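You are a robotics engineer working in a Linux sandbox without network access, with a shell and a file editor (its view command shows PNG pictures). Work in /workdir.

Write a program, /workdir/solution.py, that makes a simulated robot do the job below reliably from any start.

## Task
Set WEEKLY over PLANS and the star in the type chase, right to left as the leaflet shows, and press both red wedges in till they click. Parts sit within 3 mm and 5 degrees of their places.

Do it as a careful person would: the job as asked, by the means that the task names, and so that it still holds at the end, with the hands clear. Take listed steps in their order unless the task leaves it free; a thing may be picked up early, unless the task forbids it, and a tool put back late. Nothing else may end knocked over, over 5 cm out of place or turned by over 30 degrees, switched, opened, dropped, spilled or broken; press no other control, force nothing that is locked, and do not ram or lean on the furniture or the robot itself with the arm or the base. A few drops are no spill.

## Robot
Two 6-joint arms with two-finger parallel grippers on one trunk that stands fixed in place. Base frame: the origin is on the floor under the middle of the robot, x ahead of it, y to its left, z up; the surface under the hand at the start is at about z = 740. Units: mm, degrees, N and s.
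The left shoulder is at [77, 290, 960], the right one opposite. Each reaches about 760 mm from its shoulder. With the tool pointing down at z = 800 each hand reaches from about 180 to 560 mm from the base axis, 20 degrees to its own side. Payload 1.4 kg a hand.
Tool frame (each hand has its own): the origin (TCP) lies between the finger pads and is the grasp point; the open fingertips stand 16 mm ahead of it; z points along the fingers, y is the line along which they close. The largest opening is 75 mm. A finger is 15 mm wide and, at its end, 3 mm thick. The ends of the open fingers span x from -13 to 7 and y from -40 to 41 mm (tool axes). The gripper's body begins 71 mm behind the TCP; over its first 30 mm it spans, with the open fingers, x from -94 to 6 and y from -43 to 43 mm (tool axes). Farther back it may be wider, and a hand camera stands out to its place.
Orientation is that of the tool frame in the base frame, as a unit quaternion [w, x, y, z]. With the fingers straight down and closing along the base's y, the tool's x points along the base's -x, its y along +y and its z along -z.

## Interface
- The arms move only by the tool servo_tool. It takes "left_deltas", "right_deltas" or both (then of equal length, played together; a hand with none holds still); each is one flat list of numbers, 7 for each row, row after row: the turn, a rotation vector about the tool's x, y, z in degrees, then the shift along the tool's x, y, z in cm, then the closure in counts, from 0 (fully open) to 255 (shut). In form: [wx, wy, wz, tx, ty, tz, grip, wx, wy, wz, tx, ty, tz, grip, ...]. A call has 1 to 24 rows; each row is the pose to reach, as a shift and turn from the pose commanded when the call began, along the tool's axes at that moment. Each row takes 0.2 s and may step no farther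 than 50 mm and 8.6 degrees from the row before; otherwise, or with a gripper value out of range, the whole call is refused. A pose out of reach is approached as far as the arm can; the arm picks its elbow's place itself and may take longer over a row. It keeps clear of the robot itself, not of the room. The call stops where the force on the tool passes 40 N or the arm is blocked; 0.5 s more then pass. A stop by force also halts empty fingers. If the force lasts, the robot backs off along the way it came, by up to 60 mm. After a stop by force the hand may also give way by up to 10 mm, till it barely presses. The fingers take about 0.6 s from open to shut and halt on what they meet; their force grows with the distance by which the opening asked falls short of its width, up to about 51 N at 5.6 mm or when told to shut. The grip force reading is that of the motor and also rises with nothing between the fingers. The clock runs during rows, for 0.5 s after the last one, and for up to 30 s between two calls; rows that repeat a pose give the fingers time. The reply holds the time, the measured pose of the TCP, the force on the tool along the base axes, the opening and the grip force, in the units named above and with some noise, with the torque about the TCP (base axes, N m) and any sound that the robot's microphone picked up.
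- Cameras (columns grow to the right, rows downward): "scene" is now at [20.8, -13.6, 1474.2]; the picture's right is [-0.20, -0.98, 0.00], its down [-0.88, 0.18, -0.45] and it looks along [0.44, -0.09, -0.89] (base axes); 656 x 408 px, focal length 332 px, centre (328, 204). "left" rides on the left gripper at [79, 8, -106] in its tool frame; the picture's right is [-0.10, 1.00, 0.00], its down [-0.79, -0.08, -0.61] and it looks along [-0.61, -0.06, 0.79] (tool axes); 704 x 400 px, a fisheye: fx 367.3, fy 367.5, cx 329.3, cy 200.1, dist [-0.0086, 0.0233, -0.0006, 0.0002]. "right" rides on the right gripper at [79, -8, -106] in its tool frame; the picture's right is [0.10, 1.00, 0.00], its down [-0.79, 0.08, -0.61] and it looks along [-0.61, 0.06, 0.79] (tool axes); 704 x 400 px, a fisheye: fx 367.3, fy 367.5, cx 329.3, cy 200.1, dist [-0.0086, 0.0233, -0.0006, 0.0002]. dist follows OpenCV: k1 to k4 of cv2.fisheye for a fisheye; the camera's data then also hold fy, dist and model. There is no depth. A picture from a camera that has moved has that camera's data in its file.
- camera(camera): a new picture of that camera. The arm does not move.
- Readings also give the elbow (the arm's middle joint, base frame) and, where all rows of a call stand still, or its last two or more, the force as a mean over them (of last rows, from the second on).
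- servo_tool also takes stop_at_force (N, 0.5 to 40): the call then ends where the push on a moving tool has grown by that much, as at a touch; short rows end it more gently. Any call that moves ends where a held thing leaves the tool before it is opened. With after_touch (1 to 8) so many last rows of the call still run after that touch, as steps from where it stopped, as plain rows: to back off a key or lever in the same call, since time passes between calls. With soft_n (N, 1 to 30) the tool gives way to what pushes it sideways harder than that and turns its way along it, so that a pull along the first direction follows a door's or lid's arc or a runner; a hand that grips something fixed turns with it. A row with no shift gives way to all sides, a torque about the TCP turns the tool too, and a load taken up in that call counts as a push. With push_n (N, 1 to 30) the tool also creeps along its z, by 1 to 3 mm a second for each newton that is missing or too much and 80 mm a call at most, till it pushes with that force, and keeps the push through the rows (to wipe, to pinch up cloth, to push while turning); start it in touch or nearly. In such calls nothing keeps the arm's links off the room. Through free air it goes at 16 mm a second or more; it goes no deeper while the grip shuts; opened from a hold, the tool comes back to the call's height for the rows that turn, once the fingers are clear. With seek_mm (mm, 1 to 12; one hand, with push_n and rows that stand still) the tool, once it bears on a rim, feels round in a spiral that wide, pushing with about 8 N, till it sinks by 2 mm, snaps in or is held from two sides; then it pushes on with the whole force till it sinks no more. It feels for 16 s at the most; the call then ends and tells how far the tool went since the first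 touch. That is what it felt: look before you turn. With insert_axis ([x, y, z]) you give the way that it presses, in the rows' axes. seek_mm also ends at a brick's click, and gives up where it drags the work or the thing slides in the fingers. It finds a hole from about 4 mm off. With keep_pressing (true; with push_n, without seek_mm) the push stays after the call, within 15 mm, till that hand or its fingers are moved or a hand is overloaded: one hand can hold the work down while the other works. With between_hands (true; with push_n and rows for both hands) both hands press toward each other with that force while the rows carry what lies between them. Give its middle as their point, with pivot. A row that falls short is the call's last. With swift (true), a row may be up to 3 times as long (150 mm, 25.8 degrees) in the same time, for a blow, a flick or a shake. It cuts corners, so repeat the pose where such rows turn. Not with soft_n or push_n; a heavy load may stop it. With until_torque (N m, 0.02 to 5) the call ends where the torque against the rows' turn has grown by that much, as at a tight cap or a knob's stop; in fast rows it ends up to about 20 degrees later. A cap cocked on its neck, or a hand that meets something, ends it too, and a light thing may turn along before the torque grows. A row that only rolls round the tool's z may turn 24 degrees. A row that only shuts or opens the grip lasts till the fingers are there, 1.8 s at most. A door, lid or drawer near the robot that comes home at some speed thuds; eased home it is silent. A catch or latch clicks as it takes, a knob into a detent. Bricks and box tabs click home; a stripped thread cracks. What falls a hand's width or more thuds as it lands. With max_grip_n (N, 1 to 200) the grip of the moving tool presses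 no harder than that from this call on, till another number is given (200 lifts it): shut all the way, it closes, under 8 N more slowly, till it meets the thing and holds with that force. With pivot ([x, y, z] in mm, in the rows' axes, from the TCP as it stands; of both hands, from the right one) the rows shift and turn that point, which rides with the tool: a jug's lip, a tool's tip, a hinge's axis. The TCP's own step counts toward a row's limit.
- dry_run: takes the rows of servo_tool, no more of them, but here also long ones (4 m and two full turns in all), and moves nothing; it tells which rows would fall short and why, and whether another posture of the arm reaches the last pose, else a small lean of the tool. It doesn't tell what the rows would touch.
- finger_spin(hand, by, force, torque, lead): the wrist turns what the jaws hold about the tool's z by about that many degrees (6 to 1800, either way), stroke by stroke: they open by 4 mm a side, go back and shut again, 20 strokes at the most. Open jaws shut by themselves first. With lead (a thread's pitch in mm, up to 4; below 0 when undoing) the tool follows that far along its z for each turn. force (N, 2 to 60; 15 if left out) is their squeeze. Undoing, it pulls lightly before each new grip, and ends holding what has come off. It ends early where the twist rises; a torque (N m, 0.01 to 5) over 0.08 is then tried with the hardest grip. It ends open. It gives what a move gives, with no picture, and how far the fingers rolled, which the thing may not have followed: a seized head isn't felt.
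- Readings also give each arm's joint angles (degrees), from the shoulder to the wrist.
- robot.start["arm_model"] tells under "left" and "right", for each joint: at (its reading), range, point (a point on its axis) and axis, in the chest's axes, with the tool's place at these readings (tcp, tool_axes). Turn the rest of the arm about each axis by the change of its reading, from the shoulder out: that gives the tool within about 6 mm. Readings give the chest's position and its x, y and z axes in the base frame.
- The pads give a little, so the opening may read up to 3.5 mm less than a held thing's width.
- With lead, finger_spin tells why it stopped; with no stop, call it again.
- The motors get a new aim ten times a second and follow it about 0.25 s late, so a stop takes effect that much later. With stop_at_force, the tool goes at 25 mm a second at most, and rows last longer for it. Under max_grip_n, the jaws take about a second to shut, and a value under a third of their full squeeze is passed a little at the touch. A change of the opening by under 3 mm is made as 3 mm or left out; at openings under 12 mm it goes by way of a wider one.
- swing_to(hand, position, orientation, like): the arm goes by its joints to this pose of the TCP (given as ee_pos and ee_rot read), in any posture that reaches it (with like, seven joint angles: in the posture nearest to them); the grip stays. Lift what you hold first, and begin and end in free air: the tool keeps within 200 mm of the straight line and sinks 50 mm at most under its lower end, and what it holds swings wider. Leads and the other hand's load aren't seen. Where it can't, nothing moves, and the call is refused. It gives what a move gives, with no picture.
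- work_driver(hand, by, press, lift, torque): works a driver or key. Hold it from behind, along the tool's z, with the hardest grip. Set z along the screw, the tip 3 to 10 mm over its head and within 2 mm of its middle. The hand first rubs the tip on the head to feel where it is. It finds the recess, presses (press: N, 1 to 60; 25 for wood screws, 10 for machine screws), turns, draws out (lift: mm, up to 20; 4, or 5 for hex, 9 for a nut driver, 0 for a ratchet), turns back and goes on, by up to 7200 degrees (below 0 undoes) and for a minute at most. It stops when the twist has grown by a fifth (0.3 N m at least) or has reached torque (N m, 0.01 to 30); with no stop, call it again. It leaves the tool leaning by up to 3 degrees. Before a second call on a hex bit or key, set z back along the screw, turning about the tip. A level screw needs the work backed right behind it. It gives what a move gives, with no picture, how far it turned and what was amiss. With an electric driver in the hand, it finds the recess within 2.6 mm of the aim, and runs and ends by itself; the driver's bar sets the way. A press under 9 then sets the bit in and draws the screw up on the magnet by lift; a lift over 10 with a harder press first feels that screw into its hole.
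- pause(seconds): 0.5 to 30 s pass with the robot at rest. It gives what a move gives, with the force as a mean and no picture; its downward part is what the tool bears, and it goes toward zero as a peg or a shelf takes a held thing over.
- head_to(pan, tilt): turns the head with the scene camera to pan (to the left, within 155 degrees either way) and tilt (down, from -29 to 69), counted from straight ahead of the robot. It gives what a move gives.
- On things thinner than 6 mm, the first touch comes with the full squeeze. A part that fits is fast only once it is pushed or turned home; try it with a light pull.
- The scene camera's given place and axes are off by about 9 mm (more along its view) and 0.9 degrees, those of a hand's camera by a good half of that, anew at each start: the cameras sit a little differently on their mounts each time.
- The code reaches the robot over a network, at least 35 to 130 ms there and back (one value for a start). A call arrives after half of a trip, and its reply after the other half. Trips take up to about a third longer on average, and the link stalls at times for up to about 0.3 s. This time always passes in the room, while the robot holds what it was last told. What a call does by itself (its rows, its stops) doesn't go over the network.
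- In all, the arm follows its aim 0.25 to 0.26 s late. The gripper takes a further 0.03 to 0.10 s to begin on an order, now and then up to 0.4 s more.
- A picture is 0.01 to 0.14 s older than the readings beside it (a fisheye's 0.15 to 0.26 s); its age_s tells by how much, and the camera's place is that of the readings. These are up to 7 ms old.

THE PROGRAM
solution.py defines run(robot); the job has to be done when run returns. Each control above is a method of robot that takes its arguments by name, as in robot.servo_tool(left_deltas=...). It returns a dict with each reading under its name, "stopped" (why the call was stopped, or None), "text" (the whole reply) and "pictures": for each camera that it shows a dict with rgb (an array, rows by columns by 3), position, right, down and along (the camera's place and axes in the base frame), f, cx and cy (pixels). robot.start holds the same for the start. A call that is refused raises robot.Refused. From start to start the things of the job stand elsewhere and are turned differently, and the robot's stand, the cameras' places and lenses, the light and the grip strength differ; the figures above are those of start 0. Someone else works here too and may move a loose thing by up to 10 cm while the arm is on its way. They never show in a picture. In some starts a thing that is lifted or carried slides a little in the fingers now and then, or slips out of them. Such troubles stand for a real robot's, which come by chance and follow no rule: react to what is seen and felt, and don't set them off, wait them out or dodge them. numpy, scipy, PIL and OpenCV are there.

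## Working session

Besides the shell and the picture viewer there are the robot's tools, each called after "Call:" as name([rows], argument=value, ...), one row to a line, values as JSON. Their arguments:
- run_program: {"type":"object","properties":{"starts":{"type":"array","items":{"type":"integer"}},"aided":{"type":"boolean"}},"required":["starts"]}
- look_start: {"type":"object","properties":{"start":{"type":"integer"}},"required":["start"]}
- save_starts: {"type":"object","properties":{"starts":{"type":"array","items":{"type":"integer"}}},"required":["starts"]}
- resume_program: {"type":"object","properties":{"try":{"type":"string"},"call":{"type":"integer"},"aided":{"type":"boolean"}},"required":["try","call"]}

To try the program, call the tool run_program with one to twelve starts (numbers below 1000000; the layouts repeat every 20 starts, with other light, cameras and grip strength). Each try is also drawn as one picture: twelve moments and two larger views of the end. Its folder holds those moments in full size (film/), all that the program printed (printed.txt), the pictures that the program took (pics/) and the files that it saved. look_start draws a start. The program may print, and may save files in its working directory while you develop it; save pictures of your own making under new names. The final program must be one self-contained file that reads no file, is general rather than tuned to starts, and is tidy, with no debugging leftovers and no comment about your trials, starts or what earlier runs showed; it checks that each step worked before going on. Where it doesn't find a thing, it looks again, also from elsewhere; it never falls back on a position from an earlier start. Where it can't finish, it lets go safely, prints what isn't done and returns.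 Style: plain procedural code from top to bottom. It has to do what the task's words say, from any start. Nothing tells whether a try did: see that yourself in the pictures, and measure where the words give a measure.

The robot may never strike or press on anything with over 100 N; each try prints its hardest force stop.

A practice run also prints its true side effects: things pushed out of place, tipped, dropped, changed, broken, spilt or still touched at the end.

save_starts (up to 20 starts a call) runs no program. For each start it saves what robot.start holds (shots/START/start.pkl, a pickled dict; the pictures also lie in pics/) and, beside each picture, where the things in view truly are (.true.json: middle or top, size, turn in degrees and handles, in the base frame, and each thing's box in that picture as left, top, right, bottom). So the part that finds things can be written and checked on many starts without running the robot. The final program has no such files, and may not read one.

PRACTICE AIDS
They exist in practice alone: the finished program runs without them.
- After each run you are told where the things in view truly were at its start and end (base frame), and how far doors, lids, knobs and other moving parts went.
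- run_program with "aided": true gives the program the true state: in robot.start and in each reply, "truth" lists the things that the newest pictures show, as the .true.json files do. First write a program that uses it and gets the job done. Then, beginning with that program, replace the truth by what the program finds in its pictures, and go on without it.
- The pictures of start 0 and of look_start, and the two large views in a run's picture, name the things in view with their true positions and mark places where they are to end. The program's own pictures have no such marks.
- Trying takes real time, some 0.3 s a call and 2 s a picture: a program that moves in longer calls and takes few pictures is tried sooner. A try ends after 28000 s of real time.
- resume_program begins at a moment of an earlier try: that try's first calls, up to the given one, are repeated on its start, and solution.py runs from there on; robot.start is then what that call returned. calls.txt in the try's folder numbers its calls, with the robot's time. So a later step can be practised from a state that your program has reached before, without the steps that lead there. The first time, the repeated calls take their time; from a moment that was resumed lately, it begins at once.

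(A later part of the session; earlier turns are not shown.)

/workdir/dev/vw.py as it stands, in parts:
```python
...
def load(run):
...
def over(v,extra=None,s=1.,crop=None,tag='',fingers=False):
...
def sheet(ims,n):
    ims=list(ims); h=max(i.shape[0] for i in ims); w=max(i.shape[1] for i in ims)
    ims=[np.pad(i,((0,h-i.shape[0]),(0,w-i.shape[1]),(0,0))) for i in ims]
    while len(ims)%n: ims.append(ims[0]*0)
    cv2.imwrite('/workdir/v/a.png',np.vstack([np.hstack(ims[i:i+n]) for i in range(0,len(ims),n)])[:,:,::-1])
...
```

```bash
cd /workdir; cat src/p2.py
```

```text
# ---------------------------------------------------------------- the things

TABLE, TRAY = 740, 746
CHASE_HALF, CHASE_HEIGHT = (89.1, 52), 20  # its frame: the middle of its top, x against the arrow
CHANNEL_END, CHANNEL_MIDDLE, CHANNEL_HALF, CHANNEL_DEPTH = 75.05, 26.05, 12.35, 10
LINES = {1: 'WEEKLY', -1: 'PLANS*'}
WEDGE = 'wedge'
WIDTH = {'W': 28.9, 'E': 19.6, 'K': 22., 'L': 17.8, 'Y': 21.5, 'P': 19.7, 'A': 23., 'N': 24.4, 'S': 18., '*': 26.6,
         'M': 27., 'R': 22., 'T': 21., WEDGE: 18.}
RELIEF = 2  # how far a letter's face stands above its wood
# The letters' faces as they are seen from above, that is mirrored; a bar parts an outline from its hole.
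FACES = {
    'W': '-8.4,-10 -3.1,-10 0,4.5 3.1,-10 8.4,-10 13.2,10 8.8,10 5.6,-5 2.5,10 -2.5,10 -5.6,-5 -8.8,10 -13.2,10',
    'E': '-8.1,-10 8.1,-10 8.1,10 -7.7,10 -7.7,6.4 3.8,6.4 3.8,2 -7,2 -7,-1.7 3.8,-1.7 3.8,-6.4 -8.1,-6.4',
    'K': '5.2,-10 9.6,-10 9.6,10 5.2,10 5.2,.9 -3.4,10 -9,10 -.4,1.5 -9.6,-10 -4.3,-10 3.2,-.8 5.2,-3',
    'L': '-7.5,-10 7.5,-10 7.5,10 3,10 3,-6.5 -7.5,-6.5',
    'Y': '-2.3,-10 2.3,-10 2.3,-1.8 9.4,10 4.6,10 0,2 -4.6,10 -9.4,10 -2.3,-1.8',
    'P': '4.1,-10 8.4,-10 8.4,10 -1.4,10 -5.1,9.3 -7.9,7.3 -8.5,3.7 -7.8,.1 -5.1,-2.4 -1.6,-3.2 4.1,-3.2 | '
         '4.1,6.5 4.1,.5 -1.3,.5 -3.4,1.5 -3.9,3.6 -3.2,5.6 -1.2,6.5',
    'A': '-10.1,-10 -5.6,-10 -3.9,-4.9 3.9,-4.9 5.6,-10 10.1,-10 2.7,10 -2.7,10 | -2.8,-1.6 0,6.9 2.8,-1.6',
    'N': '-10.5,-10 -4.3,-10 5.8,4.7 5.8,-10 10.5,-10 10.5,10 4.3,10 -5.8,-4.7 -5.8,10 -10.5,10',
    'S': '-3.7,4.3 -2.4,6.4 -.2,6.9 1.9,6.3 2.5,5 2.2,2.7 .3,2.4 -5.8,.4 -7.5,-1.8 -7.6,-5.2 -6.9,-8 -3.8,-10 '
         '-.2,-10.3 3.5,-9.8 6.6,-7.9 7.7,-4.7 4.2,-3.9 2.5,-6.4 -.2,-6.9 -2.8,-6.5 -3.7,-4.8 -3.3,-2.5 -1.1,-2.1 '
         '4.9,-.1 6.8,2.3 6.8,5.3 5.9,8.1 3.2,9.9 -.2,10.2 -3.9,9.9 -6.5,8.1 -7.3,5',
    '*': '0,10.4 -2.9,2.9 -11,2.5 -4.7,-2.5 -6.8,-10.4 0,-5.9 6.8,-10.4 4.7,-2.5 11,2.5 2.9,2.9',
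    'M': '-11.9,-10 -7.5,-10 -7.5,6.6 -2,-10 2,-10 7.5,6.6 7.5,-10 11.9,-10 11.9,10 5.1,10 0,-4.4 -5.1,10 -11.9,10',
    'R': '5,-10 9.4,-10 9.4,10 -2.1,10 -5.7,9.2 -8.1,7 -8.5,3.7 -7.6,.4 -4.5,-2 -9.4,-10 -4.4,-10 0,-2.6 5,-2.6 | '
         '5,6.6 5,1.1 -1.7,1.1 -3.5,2.2 -3.9,3.8 -3.4,5.5 -1.7,6.6',
    'T': '-2.3,-10 2.3,-10 2.3,6.5 8.9,6.5 8.9,10 -8.9,10 -8.9,6.5 -2.3,6.5'}
OUTLINES = {name: [np.array([point.split(',') for point in loop.split()], float) for loop in text.split('|')]
            for name, text in FACES.items()}
CHAMFER = (2., 6.)  # of the wedge's foot: width and height
CORNERS = np.array(list(itertools.product((-1, 1), repeat=3)))
# The right hand's fingers as its camera sees them (tool axes, y from each finger's inner face).
FINGER_CHAINS = [
    (-1, [(2.7, -25.1, -67.3), (4.6, -23.8, -49.3), (5.5, -7.4, -11.8), (5.1, -2.6, 16.8), (3.6, .15, 17.5),
          (-10, .64, 12), (-41.6, -1.06, -24.5)]),
    (-1, [(5.8, 9.1, -63.7), (5.5, 31.6, -63.5)]),
    (-1, [(1.6, 35.9, -63), (2.6, 35.5, -71.4)]),
    (1, [(-43.9, 1.8, -27.2), (-8, -.14, 14), (4.3, .43, 16.5), (5.4, 3.1, 16), (5.6, 7.8, -11.7),
         (5.7, 25.3, -54), (5.4, 25.5, -67.1)])]


def half_size(name):
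    """A part's frame is at its middle, with x along its line and z out of its face."""
    return np.array([WIDTH[name] / 2, 12, 10.5 if name == WEDGE else 11.5])


def solid(name):
    """The corners of a part's wood, or of the wedge."""
    half = half_size(name)
    points = CORNERS * half
    if name != WEDGE:
        return np.minimum(points, half - [0, 0, RELIEF])
    foot = points[points[:, 2] < 0]
    return np.vstack([points[points[:, 2] > 0], foot + [0, 0, CHAMFER[1]], foot * [1 - CHAMFER[0] / half[0], 1, 1]])


def slot(name, line, index):
    """The place of a part in the chase's frame."""
    before = sum(WIDTH[letter] for letter in LINES[line][:index])
    x = CHANNEL_END - before - WIDTH[name] / 2 if name != WEDGE else -before / 2
    return shift(x, line * CHANNEL_MIDDLE, half_size(name)[2] - CHANNEL_DEPTH)


# ---------------------------------------------------------------- pictures

def camera_pose(picture):
    m = shift(*picture['position'])
    m[:3, :3] = Rotation.from_matrix(np.c_[picture['right'], picture['down'], picture['along']]).as_matrix()
    return m


def make_view(picture, camera):
    rgb = picture['rgb'].astype(np.float32)
    return SimpleNamespace(lens=picture, rgb=rgb, camera=camera, hidden=np.zeros(rgb.shape[:2], np.uint8),
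                           light=cv2.GaussianBlur(((rgb + 4) / 120) ** 2.2, (0, 0), .7))


def look(hand):
    """A picture from a hand's camera, with the camera's true pose and the fingers marked as hiding things."""
    arm = S.arms[hand]
    if not arm.still:
        take_readings(S.robot.pause(seconds=.6))
        arm.still = True
    picture = S.robot.camera(camera=hand)['pictures'][hand]
    arm.q = inverse(hand, camera_pose(picture) @ inv(arm.given_mount))
    view = make_view(picture, tool(hand) @ arm.mount)
    view.hand, view.q, view.tool, view.width = hand, link_angles(hand), tool(hand), arm.width
    hide_fingers(view, 2 if arm.calibrated else 16)
    return view


def project(view, points):
    """The pixels of points given in the base frame."""
    lens = view.lens
    x, y, z = np.moveaxis(place(inv(view.camera), points), -1, 0)
    if 'dist' in lens:
        r = np.hypot(x, y) + 1e-9
        angle = np.arctan2(r, z)
        scale = angle * np.polyval([*lens['dist'][::-1], 1], angle ** 2) / r
    else:
        scale = 1 / np.maximum(z, 1)
    return np.stack([lens['f'] * x * scale + lens['cx'], lens.get('fy', lens['f']) * y * scale + lens['cy']], -1)


def finger_chains(hand, width):
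    chains = [np.array(chain) + [0, side * width / 2, 0] for side, chain in FINGER_CHAINS]
    return chains if hand == 'right' else [chain[::-1] * [1, -1, 1] for chain in chains]


def hide_fingers(view, margin):
    chains = finger_chains(view.hand, view.width)
    for chain in (chains[0], chains[3]):
        outline = project(view, place(view.tool, chain))
        outline = np.vstack([outline, [outline[-1, 0], 500], [outline[0, 0], 500]]).astype(np.int32)
        cv2.fillPoly(view.hidden, [outline], 1)
        cv2.polylines(view.hidden, [outline], True, 1, 2 * margin)
    view.hidden[315:] = 1


def hidden_by(view, parts):
    """The view's hidden pixels together with those of the given parts (name, pose)."""
    hidden = view.hidden.copy()
    for name, m in parts:
        pixels = project(view, place(m, CORNERS * (half_size(name) + 1.5)))
        cv2.fillConvexPoly(hidden, cv2.convexHull(pixels.astype(np.int32)), 1)
    return hidden


def flatten(view, frame, half_x, half_y, scale):
    """The picture of the frame's xy plane as seen square on, with x to the right and y downward."""
    xs, ys = (np.arange(-round(half * scale), round(half * scale) + 1) / scale for half in (half_x, half_y))
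    x, y = np.meshgrid(xs, ys)
    pixels = project(view, place(frame, np.stack([x, y, 0 * x], -1))).astype(np.float32)
    rgb = cv2.remap(view.rgb, pixels, None, cv2.INTER_LINEAR, borderMode=cv2.BORDER_REPLICATE)
    return rgb, cv2.remap(view.hidden, pixels, None, cv2.INTER_NEAREST, borderValue=1) == 0


# ---------------------------------------------------------------- fitting models to edges

BRIGHT, WARM, RED, ANY = np.full(3, 1 / 3), np.array([.6, .4, 0]), np.array([.8, -.5, -.3]), np.zeros(3)


def edges(a, b, colour, step):
    """Points on the edges from a to b, as rows of point, direction and the colour that is stronger to their left."""
    length = norm(b - a, axis=1)
    span = np.maximum(length - 1.5, 0)
    count = np.maximum(1, np.round(span / step)).astype(int)
    edge = np.repeat(np.arange(len(a)), count)
    share = (np.arange(len(edge)) - (np.cumsum(count) - count)[edge] + .5) / count[edge] - .5
    along = unit(b - a)[edge]
    return np.c_[(a + b)[edge] / 2 + along * (share * span[edge])[:, None], along, np.tile(colour, (len(edge), 1))]


def loop_edges(loop, z, eye):
    """The ends of a level outline's edges, and how far the eye lies to the right of each."""
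    a = np.c_[np.asarray(loop, float), np.full(len(loop), float(z))]
    b = np.roll(a, -1, 0)
    return a, b, np.cross(eye - a, unit(b - a))[:, 2]


def rectangle(x, y, half_x, half_y):
    return np.array([(-1, -1), (1, -1), (1, 1), (-1, 1)]) * [half_x, half_y] + [x, y]


ARROW = np.array([(24.1, 0), (36.3, -6.05), (36.3, -2), (66.3, -2), (66.3, 2), (36.3, 2), (36.3, 6.05)])
MARKS = [rectangle(-81.95, line * CHANNEL_MIDDLE, 5.15, 9.05) for line in LINES]


def chase_model(view, eye):
    a, b, facing = loop_edges(rectangle(0, 0, *CHASE_HALF), 0, eye)
    far, near, foot = facing < -3, facing > .14 * eye[2], np.array([0, 0, CHASE_HEIGHT])
    rows = [edges(a[far], b[far], ANY, 3), edges(a[near], b[near], BRIGHT, 3),
            edges(a[near] - foot, b[near] - foot, -WARM, 6), edges(*loop_edges(ARROW, 0, eye)[:2], WARM, 1.5)]
    for line, mark in zip(LINES, MARKS):
        rows.append(edges(*loop_edges(mark, 0, eye)[:2], RED, 1.5))
        for z, bevel, colour, step in (0, .3, BRIGHT, 3), (-CHANNEL_DEPTH, 0, -BRIGHT, 6):
            outline = rectangle(0, line * CHANNEL_MIDDLE, CHANNEL_END + bevel, CHANNEL_HALF + bevel)
            a, b, facing = loop_edges(outline[::-1], z, eye)
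            rows.append(edges(a[facing > .14 * eye[2]], b[facing > .14 * eye[2]], colour, step))
    return np.vstack(rows)


def silhouette(points, eye, colour, step=1.5):
    ahead = unit(points.mean(0) - eye)
    right = unit(np.cross(ahead, np.eye(3)[abs(ahead).argmin()]))
    rays = (points - eye) / ((points - eye) @ ahead)[:, None]
    flat = np.c_[rays @ right, rays @ np.cross(right, ahead)].astype(np.float32)
    a = points[cv2.convexHull(flat * 100, returnPoints=False).ravel()]
    return edges(a, np.roll(a, -1, 0), colour, step)


def part_model(name):
    def model(view, eye):
        if name == WEDGE:
            return silhouette(solid(name), eye, RED, 1.)
        rows, top = [silhouette(solid(name), eye, ANY, 2.)], half_size(name)[2]
        for loop in OUTLINES[name] if eye[2] - top > .25 * norm(eye) else []:
            a, b, facing = loop_edges(loop, top, eye)
            wall = np.outer(facing > 0, [0, 0, RELIEF])
            rows.append(edges(a - wall, b - wall, -WARM, 1.2))
        return np.vstack(rows)
    return model


def find_edges(view, m, rows, reach, hidden):
    """Looks across each model point for its edge: pixel, normal, offset of the edge, weight, and whether in view."""
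    points, colour = place(m, rows[:, :3]), rows[:, 6:]
    pixels = project(view, points)
    along = unit(project(view, place(m, rows[:, :3] + .2 * rows[:, 3:6])) - pixels)
    normal = np.c_[-along[:, 1], along[:, 0]]
    offsets = np.arange(-reach - 1.5, reach + 1.6, .5)
    grid = pixels[:, None] + offsets[:, None] * normal[:, None]
    profile = sum(cv2.remap(view.light, (grid + k * along[:, None]).astype(np.float32), None, cv2.INTER_LINEAR,
                            borderMode=cv2.BORDER_REPLICATE) for k in (-1, 0, 1)) / 3
    fall, offsets = profile[:, :-2] - profile[:, 2:], offsets[1:-1]
    grey = fall.mean(2)
    step = np.where(colour.any(1)[:, None], (fall * colour[:, None]).sum(2),
                    np.hypot(grey, 1.5 * norm(fall - grey[..., None], axis=2)))
    strength = step * 2.5 / (cv2.blur(profile.mean(2), (9, 1))[:, 1:-1] + .01) ** .77
    peak = (step[:, 1:-1] >= step[:, :-2]) & (step[:, 1:-1] > step[:, 2:])
    merit = np.where(peak, strength[:, 1:-1], 0) * np.exp(-(offsets[1:-1] / reach) ** 2)
    i, k = np.arange(len(rows)), merit.argmax(1) + 1
    before, at, after = step[i, k - 1], step[i, k], step[i, k + 1]
    found = offsets[k] + np.clip(.25 * (before - after) / np.minimum(before - 2 * at + after, -1e-6), -.5, .5)
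    size = np.array(hidden.shape[::-1])
    column, row = np.clip(np.round(pixels), 0, size - 1).astype(int).T
    seen = ((pixels > 4) & (pixels < size - 5)).all(1) & (hidden[row, column] == 0)
    weight = np.clip(strength[i, k] * np.where(colour.any(1), 3.3, 2.2) - .5, 0, 1) * seen
    return pixels, normal, found, weight * (merit.max(1) > 0), seen


def fit(views, guess, model, sigma, reaches=(5, 3, 2, 2), covers=()):
    """Moves a model from its guessed pose onto the edges in the views; sigma is how far off the guess may be.

    The result holds the pose, the share of the visible model that lies on edges, and how many points do.
    """
    v, prior = np.zeros(6), np.diag(1 / np.square(np.array(sigma, float)))
    hidden = [hidden_by(view, covers) for view in views]
    for reach in reaches:
        m, parts = guess @ pose(v), []
        for view, mask in zip(views, hidden):
            rows = model(view, (inv(m) @ view.camera)[:3, 3])
            pixels, normal, found, weight, seen = find_edges(view, m, rows, reach, mask)
            rates = [((project(view, place(guess @ pose(v + .05 * e), rows[:, :3])) - pixels) * normal).sum(1) / .05
                     for e in np.eye(6)]
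            parts.append((np.stack(rates, 1), found, weight, seen))
        rates, found, weight, seen = (np.concatenate(column) for column in zip(*parts))
        change = np.zeros(6)
        for k in range(8):
            trust = weight / (1 + ((found - rates @ change) / max(.6, reach * .6 * .7 ** k)) ** 2) ** 2
            weighted = rates.T * trust * 2
            change = np.linalg.solve(weighted @ rates + prior, weighted @ found - prior @ v)
        v = v + change
    return SimpleNamespace(pose=guess @ pose(v), share=trust.sum() / max(seen.sum(), 1), points=trust.sum(),
                           seen=seen.mean(), spread=np.sqrt(np.diag(inv(weighted @ rates + prior))))


# ---------------------------------------------------------------- finding the chase

def drawn(polygons, frame, half, scale):
    """A square picture of level polygons, given in the frame, in the layout that flatten has."""
    size = 2 * round(half * scale) + 1
    image = np.zeros((size * 4, size * 4), np.uint8)
    loops = [place(frame, np.c_[p, np.zeros(len(p))])[:, :2] * scale * 4 + size * 2 - .5 for p in polygons]
    cv2.fillPoly(image, [np.round(p * 16).astype(np.int32) for p in loops], 255, shift=4)
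    return cv2.resize(image, (size, size), interpolation=cv2.INTER_AREA).astype(np.float32) / 255


def colour_ratios(rgb):
    """How warm (red over blue) and how red (red over green) the pixels are, as logarithms."""
    level = np.log(rgb + 6)
    return level[..., 0] - level[..., 2], level[..., 0] - level[..., 1]


def chase_guesses(view, centre, radius, count=3):
    """The likeliest poses of the chase around a point: a grey frame on the warmer table, with two red marks."""
    scale, half = .25, 116
    frame = shift(centre[0], centre[1], TABLE + CHASE_HEIGHT)
    rgb, seen = flatten(view, frame, radius + half, radius + half, 2 * scale)
    warm, red = colour_ratios(cv2.GaussianBlur(rgb, (0, 0), 1)[::2, ::2])
    seen, grey = seen[::2, ::2], warm + .3 * np.log(rgb[::2, ::2].mean(2) + 6)
    if seen.sum() < 500:
        return []
    low, high = np.percentile(grey[seen], [8, 75])
    grey = (np.clip((high + low - 2 * grey) / (high - low + .01), -1, 1) * seen).astype(np.float32)
    red = (np.clip((red - np.median(red[seen]) - .2) / .4, 0, 1) * seen).astype(np.float32)
    outline, found = rectangle(0, 0, *CHASE_HALF), []
    channels = [rectangle(0, line * CHANNEL_MIDDLE, CHANNEL_END, CHANNEL_HALF) for line in LINES]
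    for yaw in range(0, 360, 5):
        m = turn(2, yaw)
        body, marks = drawn([outline] + channels + MARKS, m, half, scale), drawn(MARKS, m, half, scale)
        ring = drawn([rectangle(0, 0, 103, 66), rectangle(0, 0, 91, 54)], m, half, scale)
        score = (cv2.matchTemplate(grey, body / body.sum() - ring / ring.sum(), cv2.TM_CCORR)
                 + cv2.matchTemplate(red, marks / marks.sum(), cv2.TM_CCORR))
        _, best, _, at = cv2.minMaxLoc(score)
        x, y = (np.array(at) - (score.shape[0] - 1) / 2) / scale
        found.append((best, frame @ shift(x, y, 0) @ m))
    guesses = []
    for _, m in sorted(found, key=lambda f: -f[0]):
        if len(guesses) < count and all(apart(m, g) > 25 or m[:2, 0] @ g[:2, 0] < .95 for g in guesses):
            guesses.append(m)
    return guesses
```

```bash
cd /workdir; cat src/p3.py src/dbg.py
```

```text
# ---------------------------------------------------------------- looking and calibrating

CLEAR = 815  # the TCP's height when it travels over the work
LOOSE_CHASE = (.3, .3, 10, 20, 20, 2)  # how far off the chase's guessed pose may be


def rise(hand, height=CLEAR):
    here = tool(hand)
    if here[2, 3] < height - 6:
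        glide(hand, [raised(here, height - here[2, 3])], hold=0)


def go(hand, goal):
    """Goes up, over and to a pose, once the other hand is out of the way."""
    for other in SIDE:
        if other != hand:
            park(other)
    S.arms[hand].parked = False
    rise(hand)
    travel(hand, goal)


def park(hand):
    if not S.arms[hand].parked:
        rise(hand, CLEAR + 30)
        here = tool(hand)
        if here[2, 3] < 890:
            travel(hand, shift(340, 290 * SIDE[hand], 890) @ DOWN)
        travel(hand, shift(255, 490 * SIDE[hand], 930) @ turn(2, 40 * SIDE[hand]) @ DOWN)
        S.arms[hand].parked = True


def viewpoint(hand, target, distance, roll=0, lean=0, off_axis=20):
    """An easy pose, near the wished roll and lean, from which the camera sees the target above the fingers."""
    x, y = target[:2] - shoulder(hand)[:2, 3]
    seen_at = S.arms[hand].mount[:3, 3] + distance * turn(1, -off_axis)[:3, 2]
    options = []
    for r, n in itertools.product(range(-105, 106, 15), (-36, -24, -12, 0, 12, 24)):
        m = shift(*target) @ turn(2, np.degrees(np.arctan2(y, x)) + r) @ DOWN @ turn(1, n) @ shift(*-seen_at)
        m[2, 3] = max(m[2, 3], CLEAR - 10)
        options.append((strain(hand, m) + abs(r - roll) / 25 + abs(n - lean) / 12, m))
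    cost, m = min(options, key=lambda option: option[0])
    return m if cost < 15 else None


def set_parts():
    """The parts that have been set, with their poses."""
    return [(name, S.chase @ m) for name, m in S.set.values()]


def fit_chase(view, guess, sigma=LOOSE_CHASE, reaches=(7, 4, 3, 2), held=()):
    covers = [(name, guess @ m) for name, m in S.set.values()] + list(held)
    found = fit([view], guess, chase_model, sigma, reaches, covers)
    return found if found.share > .42 and found.points > 45 else None


def search_chase(view, centre, radius, sigma=LOOSE_CHASE, reaches=(7, 4, 3, 2)):
    fits = [fit_chase(view, guess, sigma, reaches) for guess in chase_guesses(view, centre, radius)]
    return max(filter(None, fits), key=lambda found: found.points, default=None)


def level(m, z):
    """The pose set level at that height."""
    return shift(m[0, 3], m[1, 3], z) @ turn(2, np.degrees(np.arctan2(m[1, 0], m[0, 0])))


def overview():
    picture = S.robot.camera(camera='scene')['pictures']['scene']
    return make_view(picture, camera_pose(picture))


def spot_chase():
    """Finds the chase roughly with the head's camera, with both hands out of the way."""
    for hand in SIDE:
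        park(hand)
    for pan, tilt in (0, 63), (20, 56), (-20, 56):
        S.robot.head_to(pan=pan, tilt=tilt)
        found = search_chase(overview(), (400, 0), 260, (1, 1, 5, 10, 10, 5), (3, 2, 2))
        if found:
            S.chase = level(found.pose, TABLE + CHASE_HEIGHT)
            return
    raise RuntimeError('the chase is not to be seen')


def calibrate_mount(hand, views):
    """Finds where the camera sits on the hand from the outline of the fingers."""
    arm = S.arms[hand]
    to_camera = inv(arm.given_mount)
    views = [SimpleNamespace(lens=v.lens, light=v.light, width=v.width, camera=np.eye(4), hidden=0 * v.hidden)
             for v in views]

    def model(view, _):
        chains = [place(to_camera, chain) for chain in finger_chains(hand, view.width)]
        return edges(np.vstack([c[:-1] for c in chains]), np.vstack([c[1:] for c in chains]), BRIGHT, 2.5)

    rough = max((fit(views[:3], shift(x, y, 0), model, (.1, .1, .1, 5, 5, 7), (14, 8, 4, 3))
                 for x, y in itertools.product((-5, 0, 5), repeat=2)), key=lambda found: found.points)
    arm.mount = arm.given_mount @ inv(fit(views, rough.pose, model, (.3, .3, .3, 4, 4, 6), (3, 2, 2)).pose)


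def solve_arm(hand, sightings):
    """Fits the arm's errors to sightings of the chase (joint angles, chase as the camera saw it).

    Returns the worst misfit, in mm.
    """
    arm = S.arms[hand]
    usual = np.r_[.15, .9, 0, 0, 0, 0, 0, -.95, 0, 0, 0, 0, np.zeros(9)]
    freedom = np.r_[.3, .5, .5, 4, 2.5, 3, .2, .4, .1, 30, 30, 30, [.25] * 3, [.7 if arm.calibrated else 5] * 3,
                    20, 50, 50]
    middle = np.array([0, 20, 5, -25, 0, 0.])  # about here the TCP is read where it truly is

    def chase(x):
        return S.chase @ turn(2, x[18]) @ shift(x[19], x[20], 0)

    def misfits(x):
        return np.array([twist(inv(chase(x)) @ true_tool(hand, q, x) @ arm.mount @ pose(x[12:18]) @ seen)
                         for q, seen in sightings]) / [.17, .17, .17, .5, .5, .5]

    def residuals(x):
        drift = (true_tool(hand, middle, x) - forward(hand, middle))[:3, 3]
        return np.r_[misfits(x).ravel(), (x - usual) / freedom, drift / 3]

    x = least_squares(residuals, np.r_[arm.error, np.zeros(9)], x_scale=freedom, max_nfev=12).x
    worst = abs(misfits(x)).max() / 2
    arm.error, arm.base_inverse, S.chase = x[:12], inv(base_error(hand, x)), chase(x)
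    if arm.calibrated:
        arm.mount = arm.mount @ pose(x[12:18])
    return worst


def table_colour(view, chase):
    """Samples of the table's colour from around the chase."""
    rgb, seen = flatten(view, raised(chase, -CHASE_HEIGHT), 125, 88, .25)
    seen[5:-5, 5:-5] = False
    return rgb[seen]


def calibrate(hand):
    """Looks at the chase from all round and works out where the hand and its camera truly are."""
    arm = S.arms[hand]
    for _ in range(3):
        views, sightings, colours, arm.calibrated, arm.mount = [], [], [], False, arm.given_mount
        for roll, lean, distance, width in ((0, 0, 280, 75), (-50, 12, 250, 75), (-100, -12, 220, 50),
                                            (-30, -24, 220, 75), (20, 12, 200, 50), (55, -24, 230, 75),
                                            (100, 0, 210, 75), (0, -12, 200, 34)):
            goal = viewpoint(hand, S.chase[:3, 3], distance, roll * SIDE[hand], lean)
            if goal is None:
                continue
            arm.grip = grip_count(width)
            go(hand, goal)
            views.append(look(hand))
            found = search_chase(views[-1], S.chase[:2, 3], 130, (6, 6, 10, 20, 20, 20), (14, 10, 7, 4, 3, 2, 2))
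            if found:
                sightings.append((views[-1].q, inv(views[-1].camera) @ found.pose))
                solve_arm(hand, sightings)
                colours.append(table_colour(views[-1], found.pose))
        if len(sightings) >= 4:
            calibrate_mount(hand, views)
            arm.calibrated, arm.table = True, np.median(np.vstack(colours), axis=0)
            worst = solve_arm(hand, sightings)
            note('cal', hand, len(sightings), worst, arm.error, twist(inv(arm.given_mount) @ arm.mount), twist(S.chase))
            if worst < 3:
                return
        arm.error, arm.base_inverse = np.zeros(12), np.eye(4)
        spot_chase()
    raise RuntimeError(f'the {hand} arm could not be calibrated against the chase')


def start_up(robot):
    S.robot, S.arms, S.set, S.back = robot, {}, {}, np.inf
    for hand in SIDE:
        here = read_pose(robot.start, hand)
        mount = inv(here) @ camera_pose(robot.start['pictures'][hand])
        S.arms[hand] = SimpleNamespace(aim=inverse(hand, here), grip=0, error=np.zeros(12), base_inverse=np.eye(4),
                                       given_mount=mount, mount=mount, calibrated=False, parked=False, lost=False,
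                                       still=True)
    take_readings(robot.start)
    for hand in SIDE:
        find_command(hand)
    spot_chase()
    S.back = S.chase[0, 3] + 105  # the leaflet stands behind the chase and leans back from here at the nearest
    calibrate('left')
    by_left = S.chase
    calibrate('right')
    if apart(by_left, S.chase) < 22 and by_left[:3, 0] @ S.chase[:3, 0] > .999:  # one frame for both arms
        arm = S.arms['right']
        arm.base_inverse = arm.base_inverse @ S.chase @ inv(by_left)
        arm.error[6:] = twist(inv(shoulder('right')) @ inv(arm.base_inverse) @ shoulder('right'))
        S.chase = by_left


import pickle
np.set_printoptions(precision=1, suppress=True, linewidth=200)
NOTES, PICS = [], []
def note(*a):
    NOTES.append('%6.1f #%d p%d ' % (S.reply['time_s'], Logged.calls, len(PICS)) + ' '.join('%.2f' % x if isinstance(x, (float, np.floating)) else str(x) for x in a))
class Logged:
    calls = 0
    def __init__(self, robot): self.r, self.start, self.Refused = robot, robot.start, robot.Refused
    def __getattr__(self, name):
        def f(**kw):
            r = getattr(self.r, name)(**kw); Logged.calls += 1
            odd = [l for l in r['text'].split('\n') if not l.startswith(('left_', 'right_', 'time_s', 'chest', 'head', 'left joints', 'right joints', 'truth'))]
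            if name != 'camera' and hasattr(S, 'reply') and (r['stopped'] or odd): note('!!', name, r['stopped'], str(odd)[:200])
            if 'truth' in r and r['truth']: S.truth = r['truth']
            return r
        return f
_make_view = make_view
def make_view(picture, camera):
    v = _make_view(picture, camera); PICS.append(v); return v
def dump():
    open('notes.txt', 'w').write('\n'.join(NOTES) + '\n')
    pickle.dump(dict(views=[dict(lens={k: x for k, x in v.lens.items() if k != 'rgb'}, jpg=cv2.imencode('.png', v.lens['rgb'])[1], camera=v.camera,
        **{k: getattr(v, k) for k in ('hand', 'q', 'tool', 'width', 'extra') if hasattr(v, k)}) for v in PICS],
        arms={h: vars(a) for h, a in S.arms.items()}), open('views.pkl', 'wb'))
```

```bash
cd /workdir; cat src/x1.py src/x2.py dev/vw.py dev/lay.py
```

```text
FINGERTIP = np.array([(6 + t * 0, 0, 16.5 - t) for t in range(20)] + [(-8.5 - .85 * t, 0, 16 - t) for t in range(20)])
def grasp(name, flip, lean, depth=None):
    half = half_size(name); depth = depth or (8.5 if name == WEDGE else 10)
    m = turn(2, 180 * flip) @ DOWN @ turn(1, lean)
    p = place(m, FINGERTIP); dz = half[2] - depth - p[:, 2].min()
    xs = p[p[:, 2] + dz < half[2] - (0 if name == WEDGE else 1.5), 0]
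    dx = min(-(xs.min() + xs.max()) / 2, half[0] - 2.5 - xs.max())
    return shift(dx, 0, dz) @ m
def tname(t):
    n = t['name'].replace('letter ', '').replace(' type block', '').replace('locking ', '')
    return '*' if n == 'star' else n.upper() if len(n) == 1 else n
def rel(hand, G, Q):
    return twist(inv(Q) @ tool(hand) @ inv(G))
def run(robot):
    try: main(Logged(robot))
    finally: dump()
def main(robot):
    start_up(robot)
    for hand in SIDE:
        go(hand, viewpoint(hand, np.array([400., 260 * SIDE[hand], 760]), 380)); look(hand)
        if hand == 'left': TR = {}
        for t in S.truth: TR[t['name'], tuple(t['centre'])] = t
    for t in robot.start['truth']: TR[t['name'], tuple(t['centre'])] = t
    parts = [(tname(t), shift(*t['centre'][:2], t['foot_top_z'][0] + half_size(tname(t))[2]) @ turn(2, t['yaw'])) for t in TR.values() if tname(t) in WIDTH and not t['tilt']]
    jobs = [(n, l, i) for l in LINES for i, n in enumerate(LINES[l])] + [(WEDGE, l, 6) for l in LINES]
    for k, (name, line, index) in enumerate(jobs):
        Q = S.chase @ slot(name, line, index); opts = []
        for j, (n, P) in enumerate(parts):
            if n != name: continue
            for hand, flip, lean, sym in itertools.product(SIDE, (0, 1), range(-30, 31, 5), (0, 1) if name in ('N', WEDGE) else (0,)):
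                G = grasp(name, flip, lean); P2 = P @ turn(2, 180 * sym)
                opts.append((sum(strain(hand, raised(X @ G, z)) for X in (P2, Q) for z in (0, 40)) + abs(lean) / 10, j, hand, G, P2, flip, lean))
        if not opts or min(o[0] for o in opts) == np.inf: note('skip', name); continue
        cost, j, hand, G, P, flip, lean = min(opts, key=lambda o: o[0]); parts.pop(j); arm = S.arms[hand]
        note('=====', name, hand, cost, flip, lean); arm.grip = grip_count(44)
        go(hand, raised(P @ G, 40)); v = look(hand)
        f = max((fit([v], P @ shift(x, y, 0), part_model(name), (.5, .5, 3, 8, 8, 2)) for x in (-3, 0, 3) for y in (-3, 0, 3)), key=lambda f: f.points)
        note('part', f.share, twist(inv(P) @ f.pose)); P = f.pose; v.extra = [(name, P)]
        arm.grip = grip_count(36); glide(hand, [raised(P @ G, 14)]); settle(hand, raised(P @ G, 14), (1.5, 2, 1.5, 3))
        glide(hand, [P @ G], 6); note('down', rel(hand, G, P)); settle(hand, P @ G, (1, 1.5, 1.2, 1.5)); note('settled', rel(hand, G, P))
        v = look(hand); f = fit([v], P, part_model(name), (.5, .5, 3, 3, 3, 2)); note('at', f.share, twist(inv(P) @ f.pose)); v.extra = [(name, f.pose)]
        open_to(hand, 0, 3); note('grip', arm.width, S.reply[hand + '_finger_force'], rel(hand, G, P))
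        go(hand, raised(Q @ G, 30)); v = look(hand)
        f = fit([v], v.tool @ inv(G), part_model(name), (.3, 4, .3, 3, .3, 3)); note('inhand', f.share, twist(G @ inv(v.tool) @ f.pose), f.spread)
        G = inv(f.pose) @ v.tool; v.extra = [(name, f.pose)]
        c = fit_chase(v, S.chase, held=[(name, f.pose)])
        if c: note('chase', c.share, c.points, twist(inv(S.chase) @ c.pose)); S.chase = c.pose; v.extra.append(('chase', c.pose))
        else: note('no chase')
        Q = S.chase @ slot(name, line, index); half = half_size(name); s = 1 if k % 2 else -1
        def at(gap, u, w, tilt): return Q @ shift(-gap, s * (12 + u), 10 - half[2] + w) @ turn(0, -s * tilt) @ shift(0, -s * 12, half[2]) @ G
        def log(tag): note(tag, rel(hand, G, Q), S.reply[hand + '_ft_force'], arm.aim - arm.q)
        if name == WEDGE:
            glide(hand, [at(0, 0, 4, 0)]); settle(hand, at(0, 0, 4, 0), (.7, .7, .5, 2)); log('over'); look(hand)
            for z in (-6, -15, -30, -50):
                glide(hand, [at(0, 0, z, 0)], 4, start=at(0, 0, 4, 0) if z == -6 else last); last = at(0, 0, z, 0); log('press')
            look(hand); glide(hand, [tool(hand)]); open_to(hand, 40)
        else:
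            glide(hand, [at(5, -3, 4, 8)]); settle(hand, at(5, -3, 4, 8), (.7, 1.5, 1, 2)); log('over')
            last = tool(hand)
            for tag, goal in (('dip', at(5, -3, -4.5, 8)), ('wall', at(5, 3, -6, 8)), ('upright', at(5, 2.5, -9, 2)), ('home', at(5, .5, -14, 0)), ('slide', at(-4, 0, -10, 0))):
                glide(hand, [goal], 2.5, start=last); last = goal; log(tag)
            v = look(hand); v.extra = [(name, v.tool @ inv(G)), ('chase', S.chase)]
            open_to(hand, 40); log('open')
        P = tool(hand) @ inv(G); rise(hand, 810); v = look(hand); S.set[line, index] = name, slot(name, line, index)
        c = fit_chase(v, S.chase)
        if c: note('chase', c.share, twist(inv(S.chase) @ c.pose)); S.chase = c.pose
        Q = S.chase @ slot(name, line, index)
        f = max((fit([v], X, part_model(name), (3, 3, 3, 5, 3, 3)) for X in (Q, P)), key=lambda f: f.points); note('RESULT', name, f.share, twist(inv(Q) @ f.pose)); v.extra = [(name, f.pose), ('chase', S.chase)]
    for hand in SIDE: park(hand)
GRID = np.array([(x, y, TABLE + 25) for x in range(200, 630, 30) for y in range(-540, 541, 30)], float)
def well_seen(view, points):
    pixels = project(view, points); eye = view.camera[:3, 3] - points
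    size = np.array(view.hidden.shape[::-1])
    column, row = np.clip(np.round(pixels), 0, size - 1).astype(int).T
    room = cv2.distanceTransform(np.pad(1 - view.hidden[1:-1, 1:-1], 1), cv2.DIST_L2, 3)[row, column]
    return (room * norm(eye, axis=1) / view.lens['f'] > 18) & (eye[:, 2] > .72 * norm(eye, axis=1)) & (norm(eye, axis=1) < 420)
def tname(t):
    n = t['name'].replace('letter ', '').replace(' type block', '').replace('locking ', '')
    return '*' if n == 'star' else n.upper() if len(n) == 1 else n
def run(robot):
    try: main(Logged(robot))
    finally: dump()
def main(robot):
    start_up(robot); TR = {}
    for hand in ('right', 'left'):
        todo = GRID[GRID[:, 1] * SIDE[hand] >= 0]
        while len(todo):
            todo = todo[norm(todo[:, :2] - [380, 270 * SIDE[hand]], axis=1).argsort()]
            target = todo[norm((todo - todo[0]) / [70, 130, 1], axis=1) < 1].mean(0)
            goal = viewpoint(hand, target, 320, 0, 12, 22); todo = todo[1:]
            if goal is None: note('none', target); todo = todo[norm(todo - target, axis=1) > 50]; continue
            go(hand, goal); v = look(hand); v.extra = 'sweep'; todo = todo[~well_seen(v, todo)]; note('sweep', target, len(todo))
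            for t in S.truth: TR[t['name'], tuple(t['centre'])] = t
        for t in TR.values():
            if t['centre'][1] * SIDE[hand] > 0 and (t['tilt'] or 'wedge' in t['name']):
                for roll in (-100, 0, 100):
                    goal = viewpoint(hand, np.array(t['centre']), 190, roll, -20, 23)
                    if goal is not None: go(hand, goal); look(hand).extra = ('close', tname(t), t['centre'])
    pickle.dump(([dict(t, name=tname(t)) for t in TR.values()], S.chase), open('truth.pkl', 'wb'))
import sys,pickle,time,glob,os; sys.path.insert(0,'/workdir/dev')
exec(''.join(open(f).read() for f in sorted(glob.glob('/workdir/src/p[0-9].py'))))
np.set_printoptions(precision=2,suppress=True,linewidth=170)
def note(*a): pass
def load(run):
    d=pickle.load(open(glob.glob(f'/workdir/runs/{run}*/views.pkl')[0],'rb')); V=[None]
    S.arms={h:SimpleNamespace(**a) for h,a in d['arms'].items()}; S.set={}; S.back=np.inf
    class L:
        def __len__(s): return len(d['views'])+1
        def __getitem__(s,i):
            e=d['views'][i-1]; v=make_view(dict(e['lens'],rgb=cv2.imdecode(e['jpg'],1)),e['camera'])
            for k in ('hand','q','tool','width','extra'):
                if k in e: setattr(v,k,e[k])
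            if 'hand' in e: hide_fingers(v,2)
            return v
    return L()
def gam(im,g=.6): return np.clip(255*(np.asarray(im)/255.)**g,0,255).astype(np.uint8)
def over(v,extra=None,s=1.,crop=None,tag='',fingers=False):
    im=cv2.resize(gam(v.rgb),None,fx=s,fy=s,interpolation=cv2.INTER_CUBIC)
    for name,m in (getattr(v,'extra',[]) if extra is None else extra):
        if m is None: continue
        rows=(chase_model if name=='chase' else part_model(name))(v,(inv(m)@v.camera)[:3,3])
        px,n,f,w,seen=find_edges(v,m,rows,2,v.hidden)
        for u,ff,ww,se in zip(px,f,w,seen):
            if se: cv2.circle(im,tuple(int(x) for x in (u+.5)*s),1 if s>1.2 else 0,(0,255,0) if ww>.3 and abs(ff)<.7 else (255,0,255),-1)
    if fingers:
        for c in finger_chains(v.hand,v.width): cv2.polylines(im,[((project(v,place(v.tool,c))+.5)*s).astype(np.int32)],False,(0,200,255))
    if crop: im=im[int(crop[1]*s):int(crop[3]*s),int(crop[0]*s):int(crop[2]*s)].copy()
    cv2.putText(im,str(tag),(4,16),0,.55,(255,255,0),2); return im
def sheet(ims,n):
    ims=list(ims); h=max(i.shape[0] for i in ims); w=max(i.shape[1] for i in ims)
    ims=[np.pad(i,((0,h-i.shape[0]),(0,w-i.shape[1]),(0,0))) for i in ims]
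    while len(ims)%n: ims.append(ims[0]*0)
    cv2.imwrite('/workdir/v/a.png',np.vstack([np.hstack(ims[i:i+n]) for i in range(0,len(ims),n)])[:,:,::-1])
if __name__=='__main__':
    V=load(sys.argv[1]); I=[int(x) for x in sys.argv[2].split(',')]; s=float(sys.argv[3]) if len(sys.argv)>3 else 1
    crop=eval(sys.argv[4]) if len(sys.argv)>4 else (80,0,600,320)
    sheet([over(V[i],s=s,crop=crop,tag=i,fingers=len(sys.argv)>5) for i in I],max(1,int(1700/((crop[2]-crop[0])*s))))
import json
def layout(s):
    T={}
    for c in ['scene','left','right']:
        for t in json.load(open(f'/workdir/shots/{s}/pics/000_{c}.true.json'))['things']:
            T[(t['name'],tuple(t['centre']))]=t
    out=[]
    for t in T.values():
        n=t['name'].replace('letter ','').replace(' type block','').replace('locking ','').replace('type ','')
        out.append((n.upper() if len(n)==1 else n,t['centre'],t['yaw']))
    return out
```

View /workdir/start0/pics/000_scene.png

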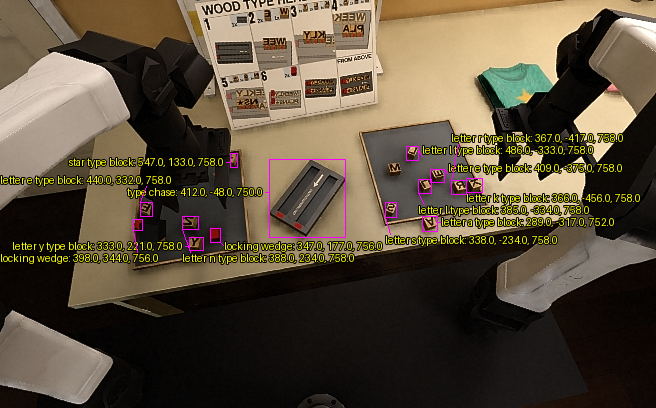

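```bash
cd /workdir; ls runs runs/009_start7* | head -50; cat runs/009_start7*/notes.txt | head -40; python3 - <<'E'
import json
d=json.load(open('/workdir/shots/0/pics/000_scene.true.json'))
for t in d['things'][:30]: print(t)
print([k for k in d])
E
```

```text
runs:
002_start1
003_start1
004_start1
005_start1
006_start10
006_start14
006_start18
006_start3
006_start7
007_start2
008_start0
009_start10
009_start12
009_start18
009_start7

runs/009_start7:
calls.txt
film
film.png
notes.txt
pics
printed.txt
solution.py
truth.pkl
views.pkl
  50.0 #25 p9 cal left 8 0.80 [ 0.2  1.1 -0.4  0.1 -3.1  1.   0.  -0.6  0.  -1.4  8.9  1. ] [ 0.3  0.1  0.1 -6.3  3.5 -1.1] [  0.    0.  169.7 370.8 -51.  760. ]
  94.8 #45 p17 cal right 8 1.01 [ 0.2  0.8  0.2 -0.4 -0.1 -0.1 -0.1 -0.9  0.  -0.4 -0.5  0.9] [ 0.1 -0.1  0.1 -2.5  3.9  2.5] [  0.    0.  169.  375.8 -49.9 760. ]
  98.6 #47 p18 sweep [ 380. -270.  765.] 189
 101.0 #49 p19 sweep [ 457.1 -240.   765. ] 173
 103.9 #51 p20 sweep [ 290.  -347.6  765. ] 123
 107.1 #53 p21 sweep [ 535.  -257.5  765. ] 91
 110.2 #55 p22 sweep [ 320. -390.  765.] 89
 113.2 #57 p23 sweep [ 212.5 -257.5  765. ] 69
 117.0 #59 p24 sweep [ 230. -180.  765.] 68
 120.9 #61 p25 sweep [ 592.1 -154.3  765. ] 63
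 123.3 #63 p26 sweep [ 607.5 -265.   765. ] 61
 126.6 #65 p27 sweep [ 488. -516.  765.] 49
 130.3 #67 p28 sweep [ 603.8 -150.   765. ] 47
 132.8 #69 p29 sweep [ 620. -270.  765.] 46
 134.8 #71 p30 sweep [ 616.7 -313.3  765. ] 45
 137.2 #73 p31 sweep [ 616.2 -217.5  765. ] 44
 139.6 #75 p32 sweep [ 599.2 -108.5  765. ] 39
 143.1 #77 p33 sweep [ 602.5 -430.   765. ] 37
 146.1 #79 p34 sweep [ 615.7 -171.4  765. ] 36
 149.1 #81 p35 sweep [ 615. -395.  765.] 34
 152.4 #83 p36 sweep [ 611.4 -115.7  765. ] 30
 155.6 #85 p37 sweep [ 615. -425.  765.] 28
 157.6 #87 p38 sweep [ 615. -455.  765.] 26
 161.4 #89 p39 sweep [611.4 -85.7 765. ] 23
 164.4 #91 p40 sweep [380.   0. 765.] 20
 169.3 #93 p41 sweep [ 611.4 -484.3  765. ] 18
 173.1 #95 p42 sweep [611.4 -55.7 765. ] 14
 177.1 #97 p43 sweep [ 610. -505.  765.] 13
 181.2 #99 p44 sweep [610. -35. 765.] 11
 185.4 #101 p45 sweep [ 608. -516.  765.] 9
 189.7 #103 p46 sweep [608. -24. 765.] 8
 191.7 #105 p47 sweep [612.5 -22.5 765. ] 7
 196.4 #107 p48 sweep [200.   0. 765.] 6
 203.7 #110 p49 sweep [ 610. -530.  765.] 5
 208.3 #112 p50 sweep [610. -10. 765.] 4
 210.3 #114 p51 sweep [605.   0. 765.] 3
 215.0 #116 p52 sweep [ 605. -540.  765.] 2
 217.0 #118 p53 sweep [ 620. -540.  765.] 1
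 221.6 #120 p54 sweep [620.   0. 765.] 0
 243.6 #133 p58 sweep [380. 270. 765.] 186
{'name': 'type chase', 'centre': [412.0, -48.0, 750.0], 'size': [178.0, 104.0, 20.0], 'yaw': -42.0, 'tilt': 0, 'foot_top_z': [740.0, 760.0], 'box': [269, 159, 345, 237]}
{'name': 'letter w type block', 'centre': [539.0, 335.0, 758.0], 'size': [29.0, 24.0, 23.0], 'yaw': 117.0, 'tilt': 0, 'foot_top_z': [746.0, 769.0]}
{'name': 'letter e type block', 'centre': [409.0, -375.0, 758.0], 'size': [20.0, 24.0, 23.0], 'yaw': -176.0, 'tilt': 0, 'foot_top_z': [746.0, 769.0], 'box': [430, 169, 444, 182]}
{'name': 'letter e type block', 'centre': [440.0, 332.0, 758.0], 'size': [20.0, 24.0, 23.0], 'yaw': -119.0, 'tilt': 0, 'foot_top_z': [746.0, 769.0], 'box': [140, 202, 152, 216]}
{'name': 'letter k type block', 'centre': [366.0, -456.0, 758.0], 'size': [22.0, 24.0, 23.0], 'yaw': 9.0, 'tilt': 0, 'foot_top_z': [746.0, 769.0], 'box': [466, 178, 482, 192]}
{'name': 'letter l type block', 'centre': [385.0, -334.0, 758.0], 'size': [18.0, 24.0, 23.0], 'yaw': 100.0, 'tilt': 0, 'foot_top_z': [746.0, 769.0], 'box': [418, 179, 431, 193]}
{'name': 'letter y type block', 'centre': [333.0, 221.0, 758.0], 'size': [22.0, 24.0, 23.0], 'yaw': -103.0, 'tilt': 0, 'foot_top_z': [746.0, 769.0], 'box': [189, 237, 203, 250]}
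{'name': 'letter p type block', 'centre': [500.0, 161.0, 758.0], 'size': [20.0, 24.0, 23.0], 'yaw': -67.0, 'tilt': 0, 'foot_top_z': [746.0, 769.0]}
{'name': 'letter l type block', 'centre': [486.0, -333.0, 758.0], 'size': [18.0, 24.0, 23.0], 'yaw': -128.0, 'tilt': 0, 'foot_top_z': [746.0, 769.0], 'box': [406, 146, 418, 160]}
{'name': 'letter a type block', 'centre': [289.0, -317.0, 752.0], 'size': [23.0, 24.0, 23.0], 'yaw': 96.0, 'tilt': 0, 'foot_top_z': [740.0, 763.0], 'box': [422, 216, 437, 231]}
{'name': 'letter n type block', 'centre': [388.0, 234.0, 758.0], 'size': [24.0, 24.0, 23.0], 'yaw': -15.0, 'tilt': 0, 'foot_top_z': [746.0, 769.0], 'box': [182, 216, 198, 229]}
{'name': 'letter s type block', 'centre': [338.0, -234.0, 758.0], 'size': [18.0, 24.0, 23.0], 'yaw': -124.0, 'tilt': 0, 'foot_top_z': [746.0, 769.0], 'box': [385, 202, 396, 217]}
{'name': 'star type block', 'centre': [547.0, 133.0, 758.0], 'size': [27.0, 24.0, 23.0], 'yaw': 164.0, 'tilt': 0, 'foot_top_z': [746.0, 769.0], 'box': [230, 153, 237, 167]}
{'name': 'locking wedge', 'centre': [398.0, 344.0, 756.0], 'size': [18.0, 24.0, 21.0], 'yaw': 134.0, 'tilt': 0, 'foot_top_z': [746.0, 767.0], 'box': [133, 219, 142, 230]}
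{'name': 'locking wedge', 'centre': [347.0, 177.0, 756.0], 'size': [18.0, 24.0, 21.0], 'yaw': 90.0, 'tilt': 0, 'foot_top_z': [746.0, 767.0], 'box': [210, 228, 220, 242]}
{'name': 'letter r type block', 'centre': [367.0, -417.0, 758.0], 'size': [22.0, 24.0, 23.0], 'yaw': -86.0, 'tilt': 0, 'foot_top_z': [746.0, 769.0], 'box': [451, 180, 466, 194]}
['time_s', 'things']
```

```bash
cd /workdir/dev; export OMP_NUM_THREADS=1 OPENBLAS_NUM_THREADS=1; cat > t1.py <<'E'
from vw import *
ims=[]
for run,I in (('009_start7',(18,21,58)),('009_start10',(18,20,21)),('009_start18',(18,19,25)),('009_start12',(18,20,24))):
    V=load(run)
    for i in I: ims.append(over(V[i],[],s=.85,crop=(0,0,704,330),tag=f'{run[4:]} {i}'))
sheet(ims,3)
E
python3 t1.py
```

```text
(no output)
```

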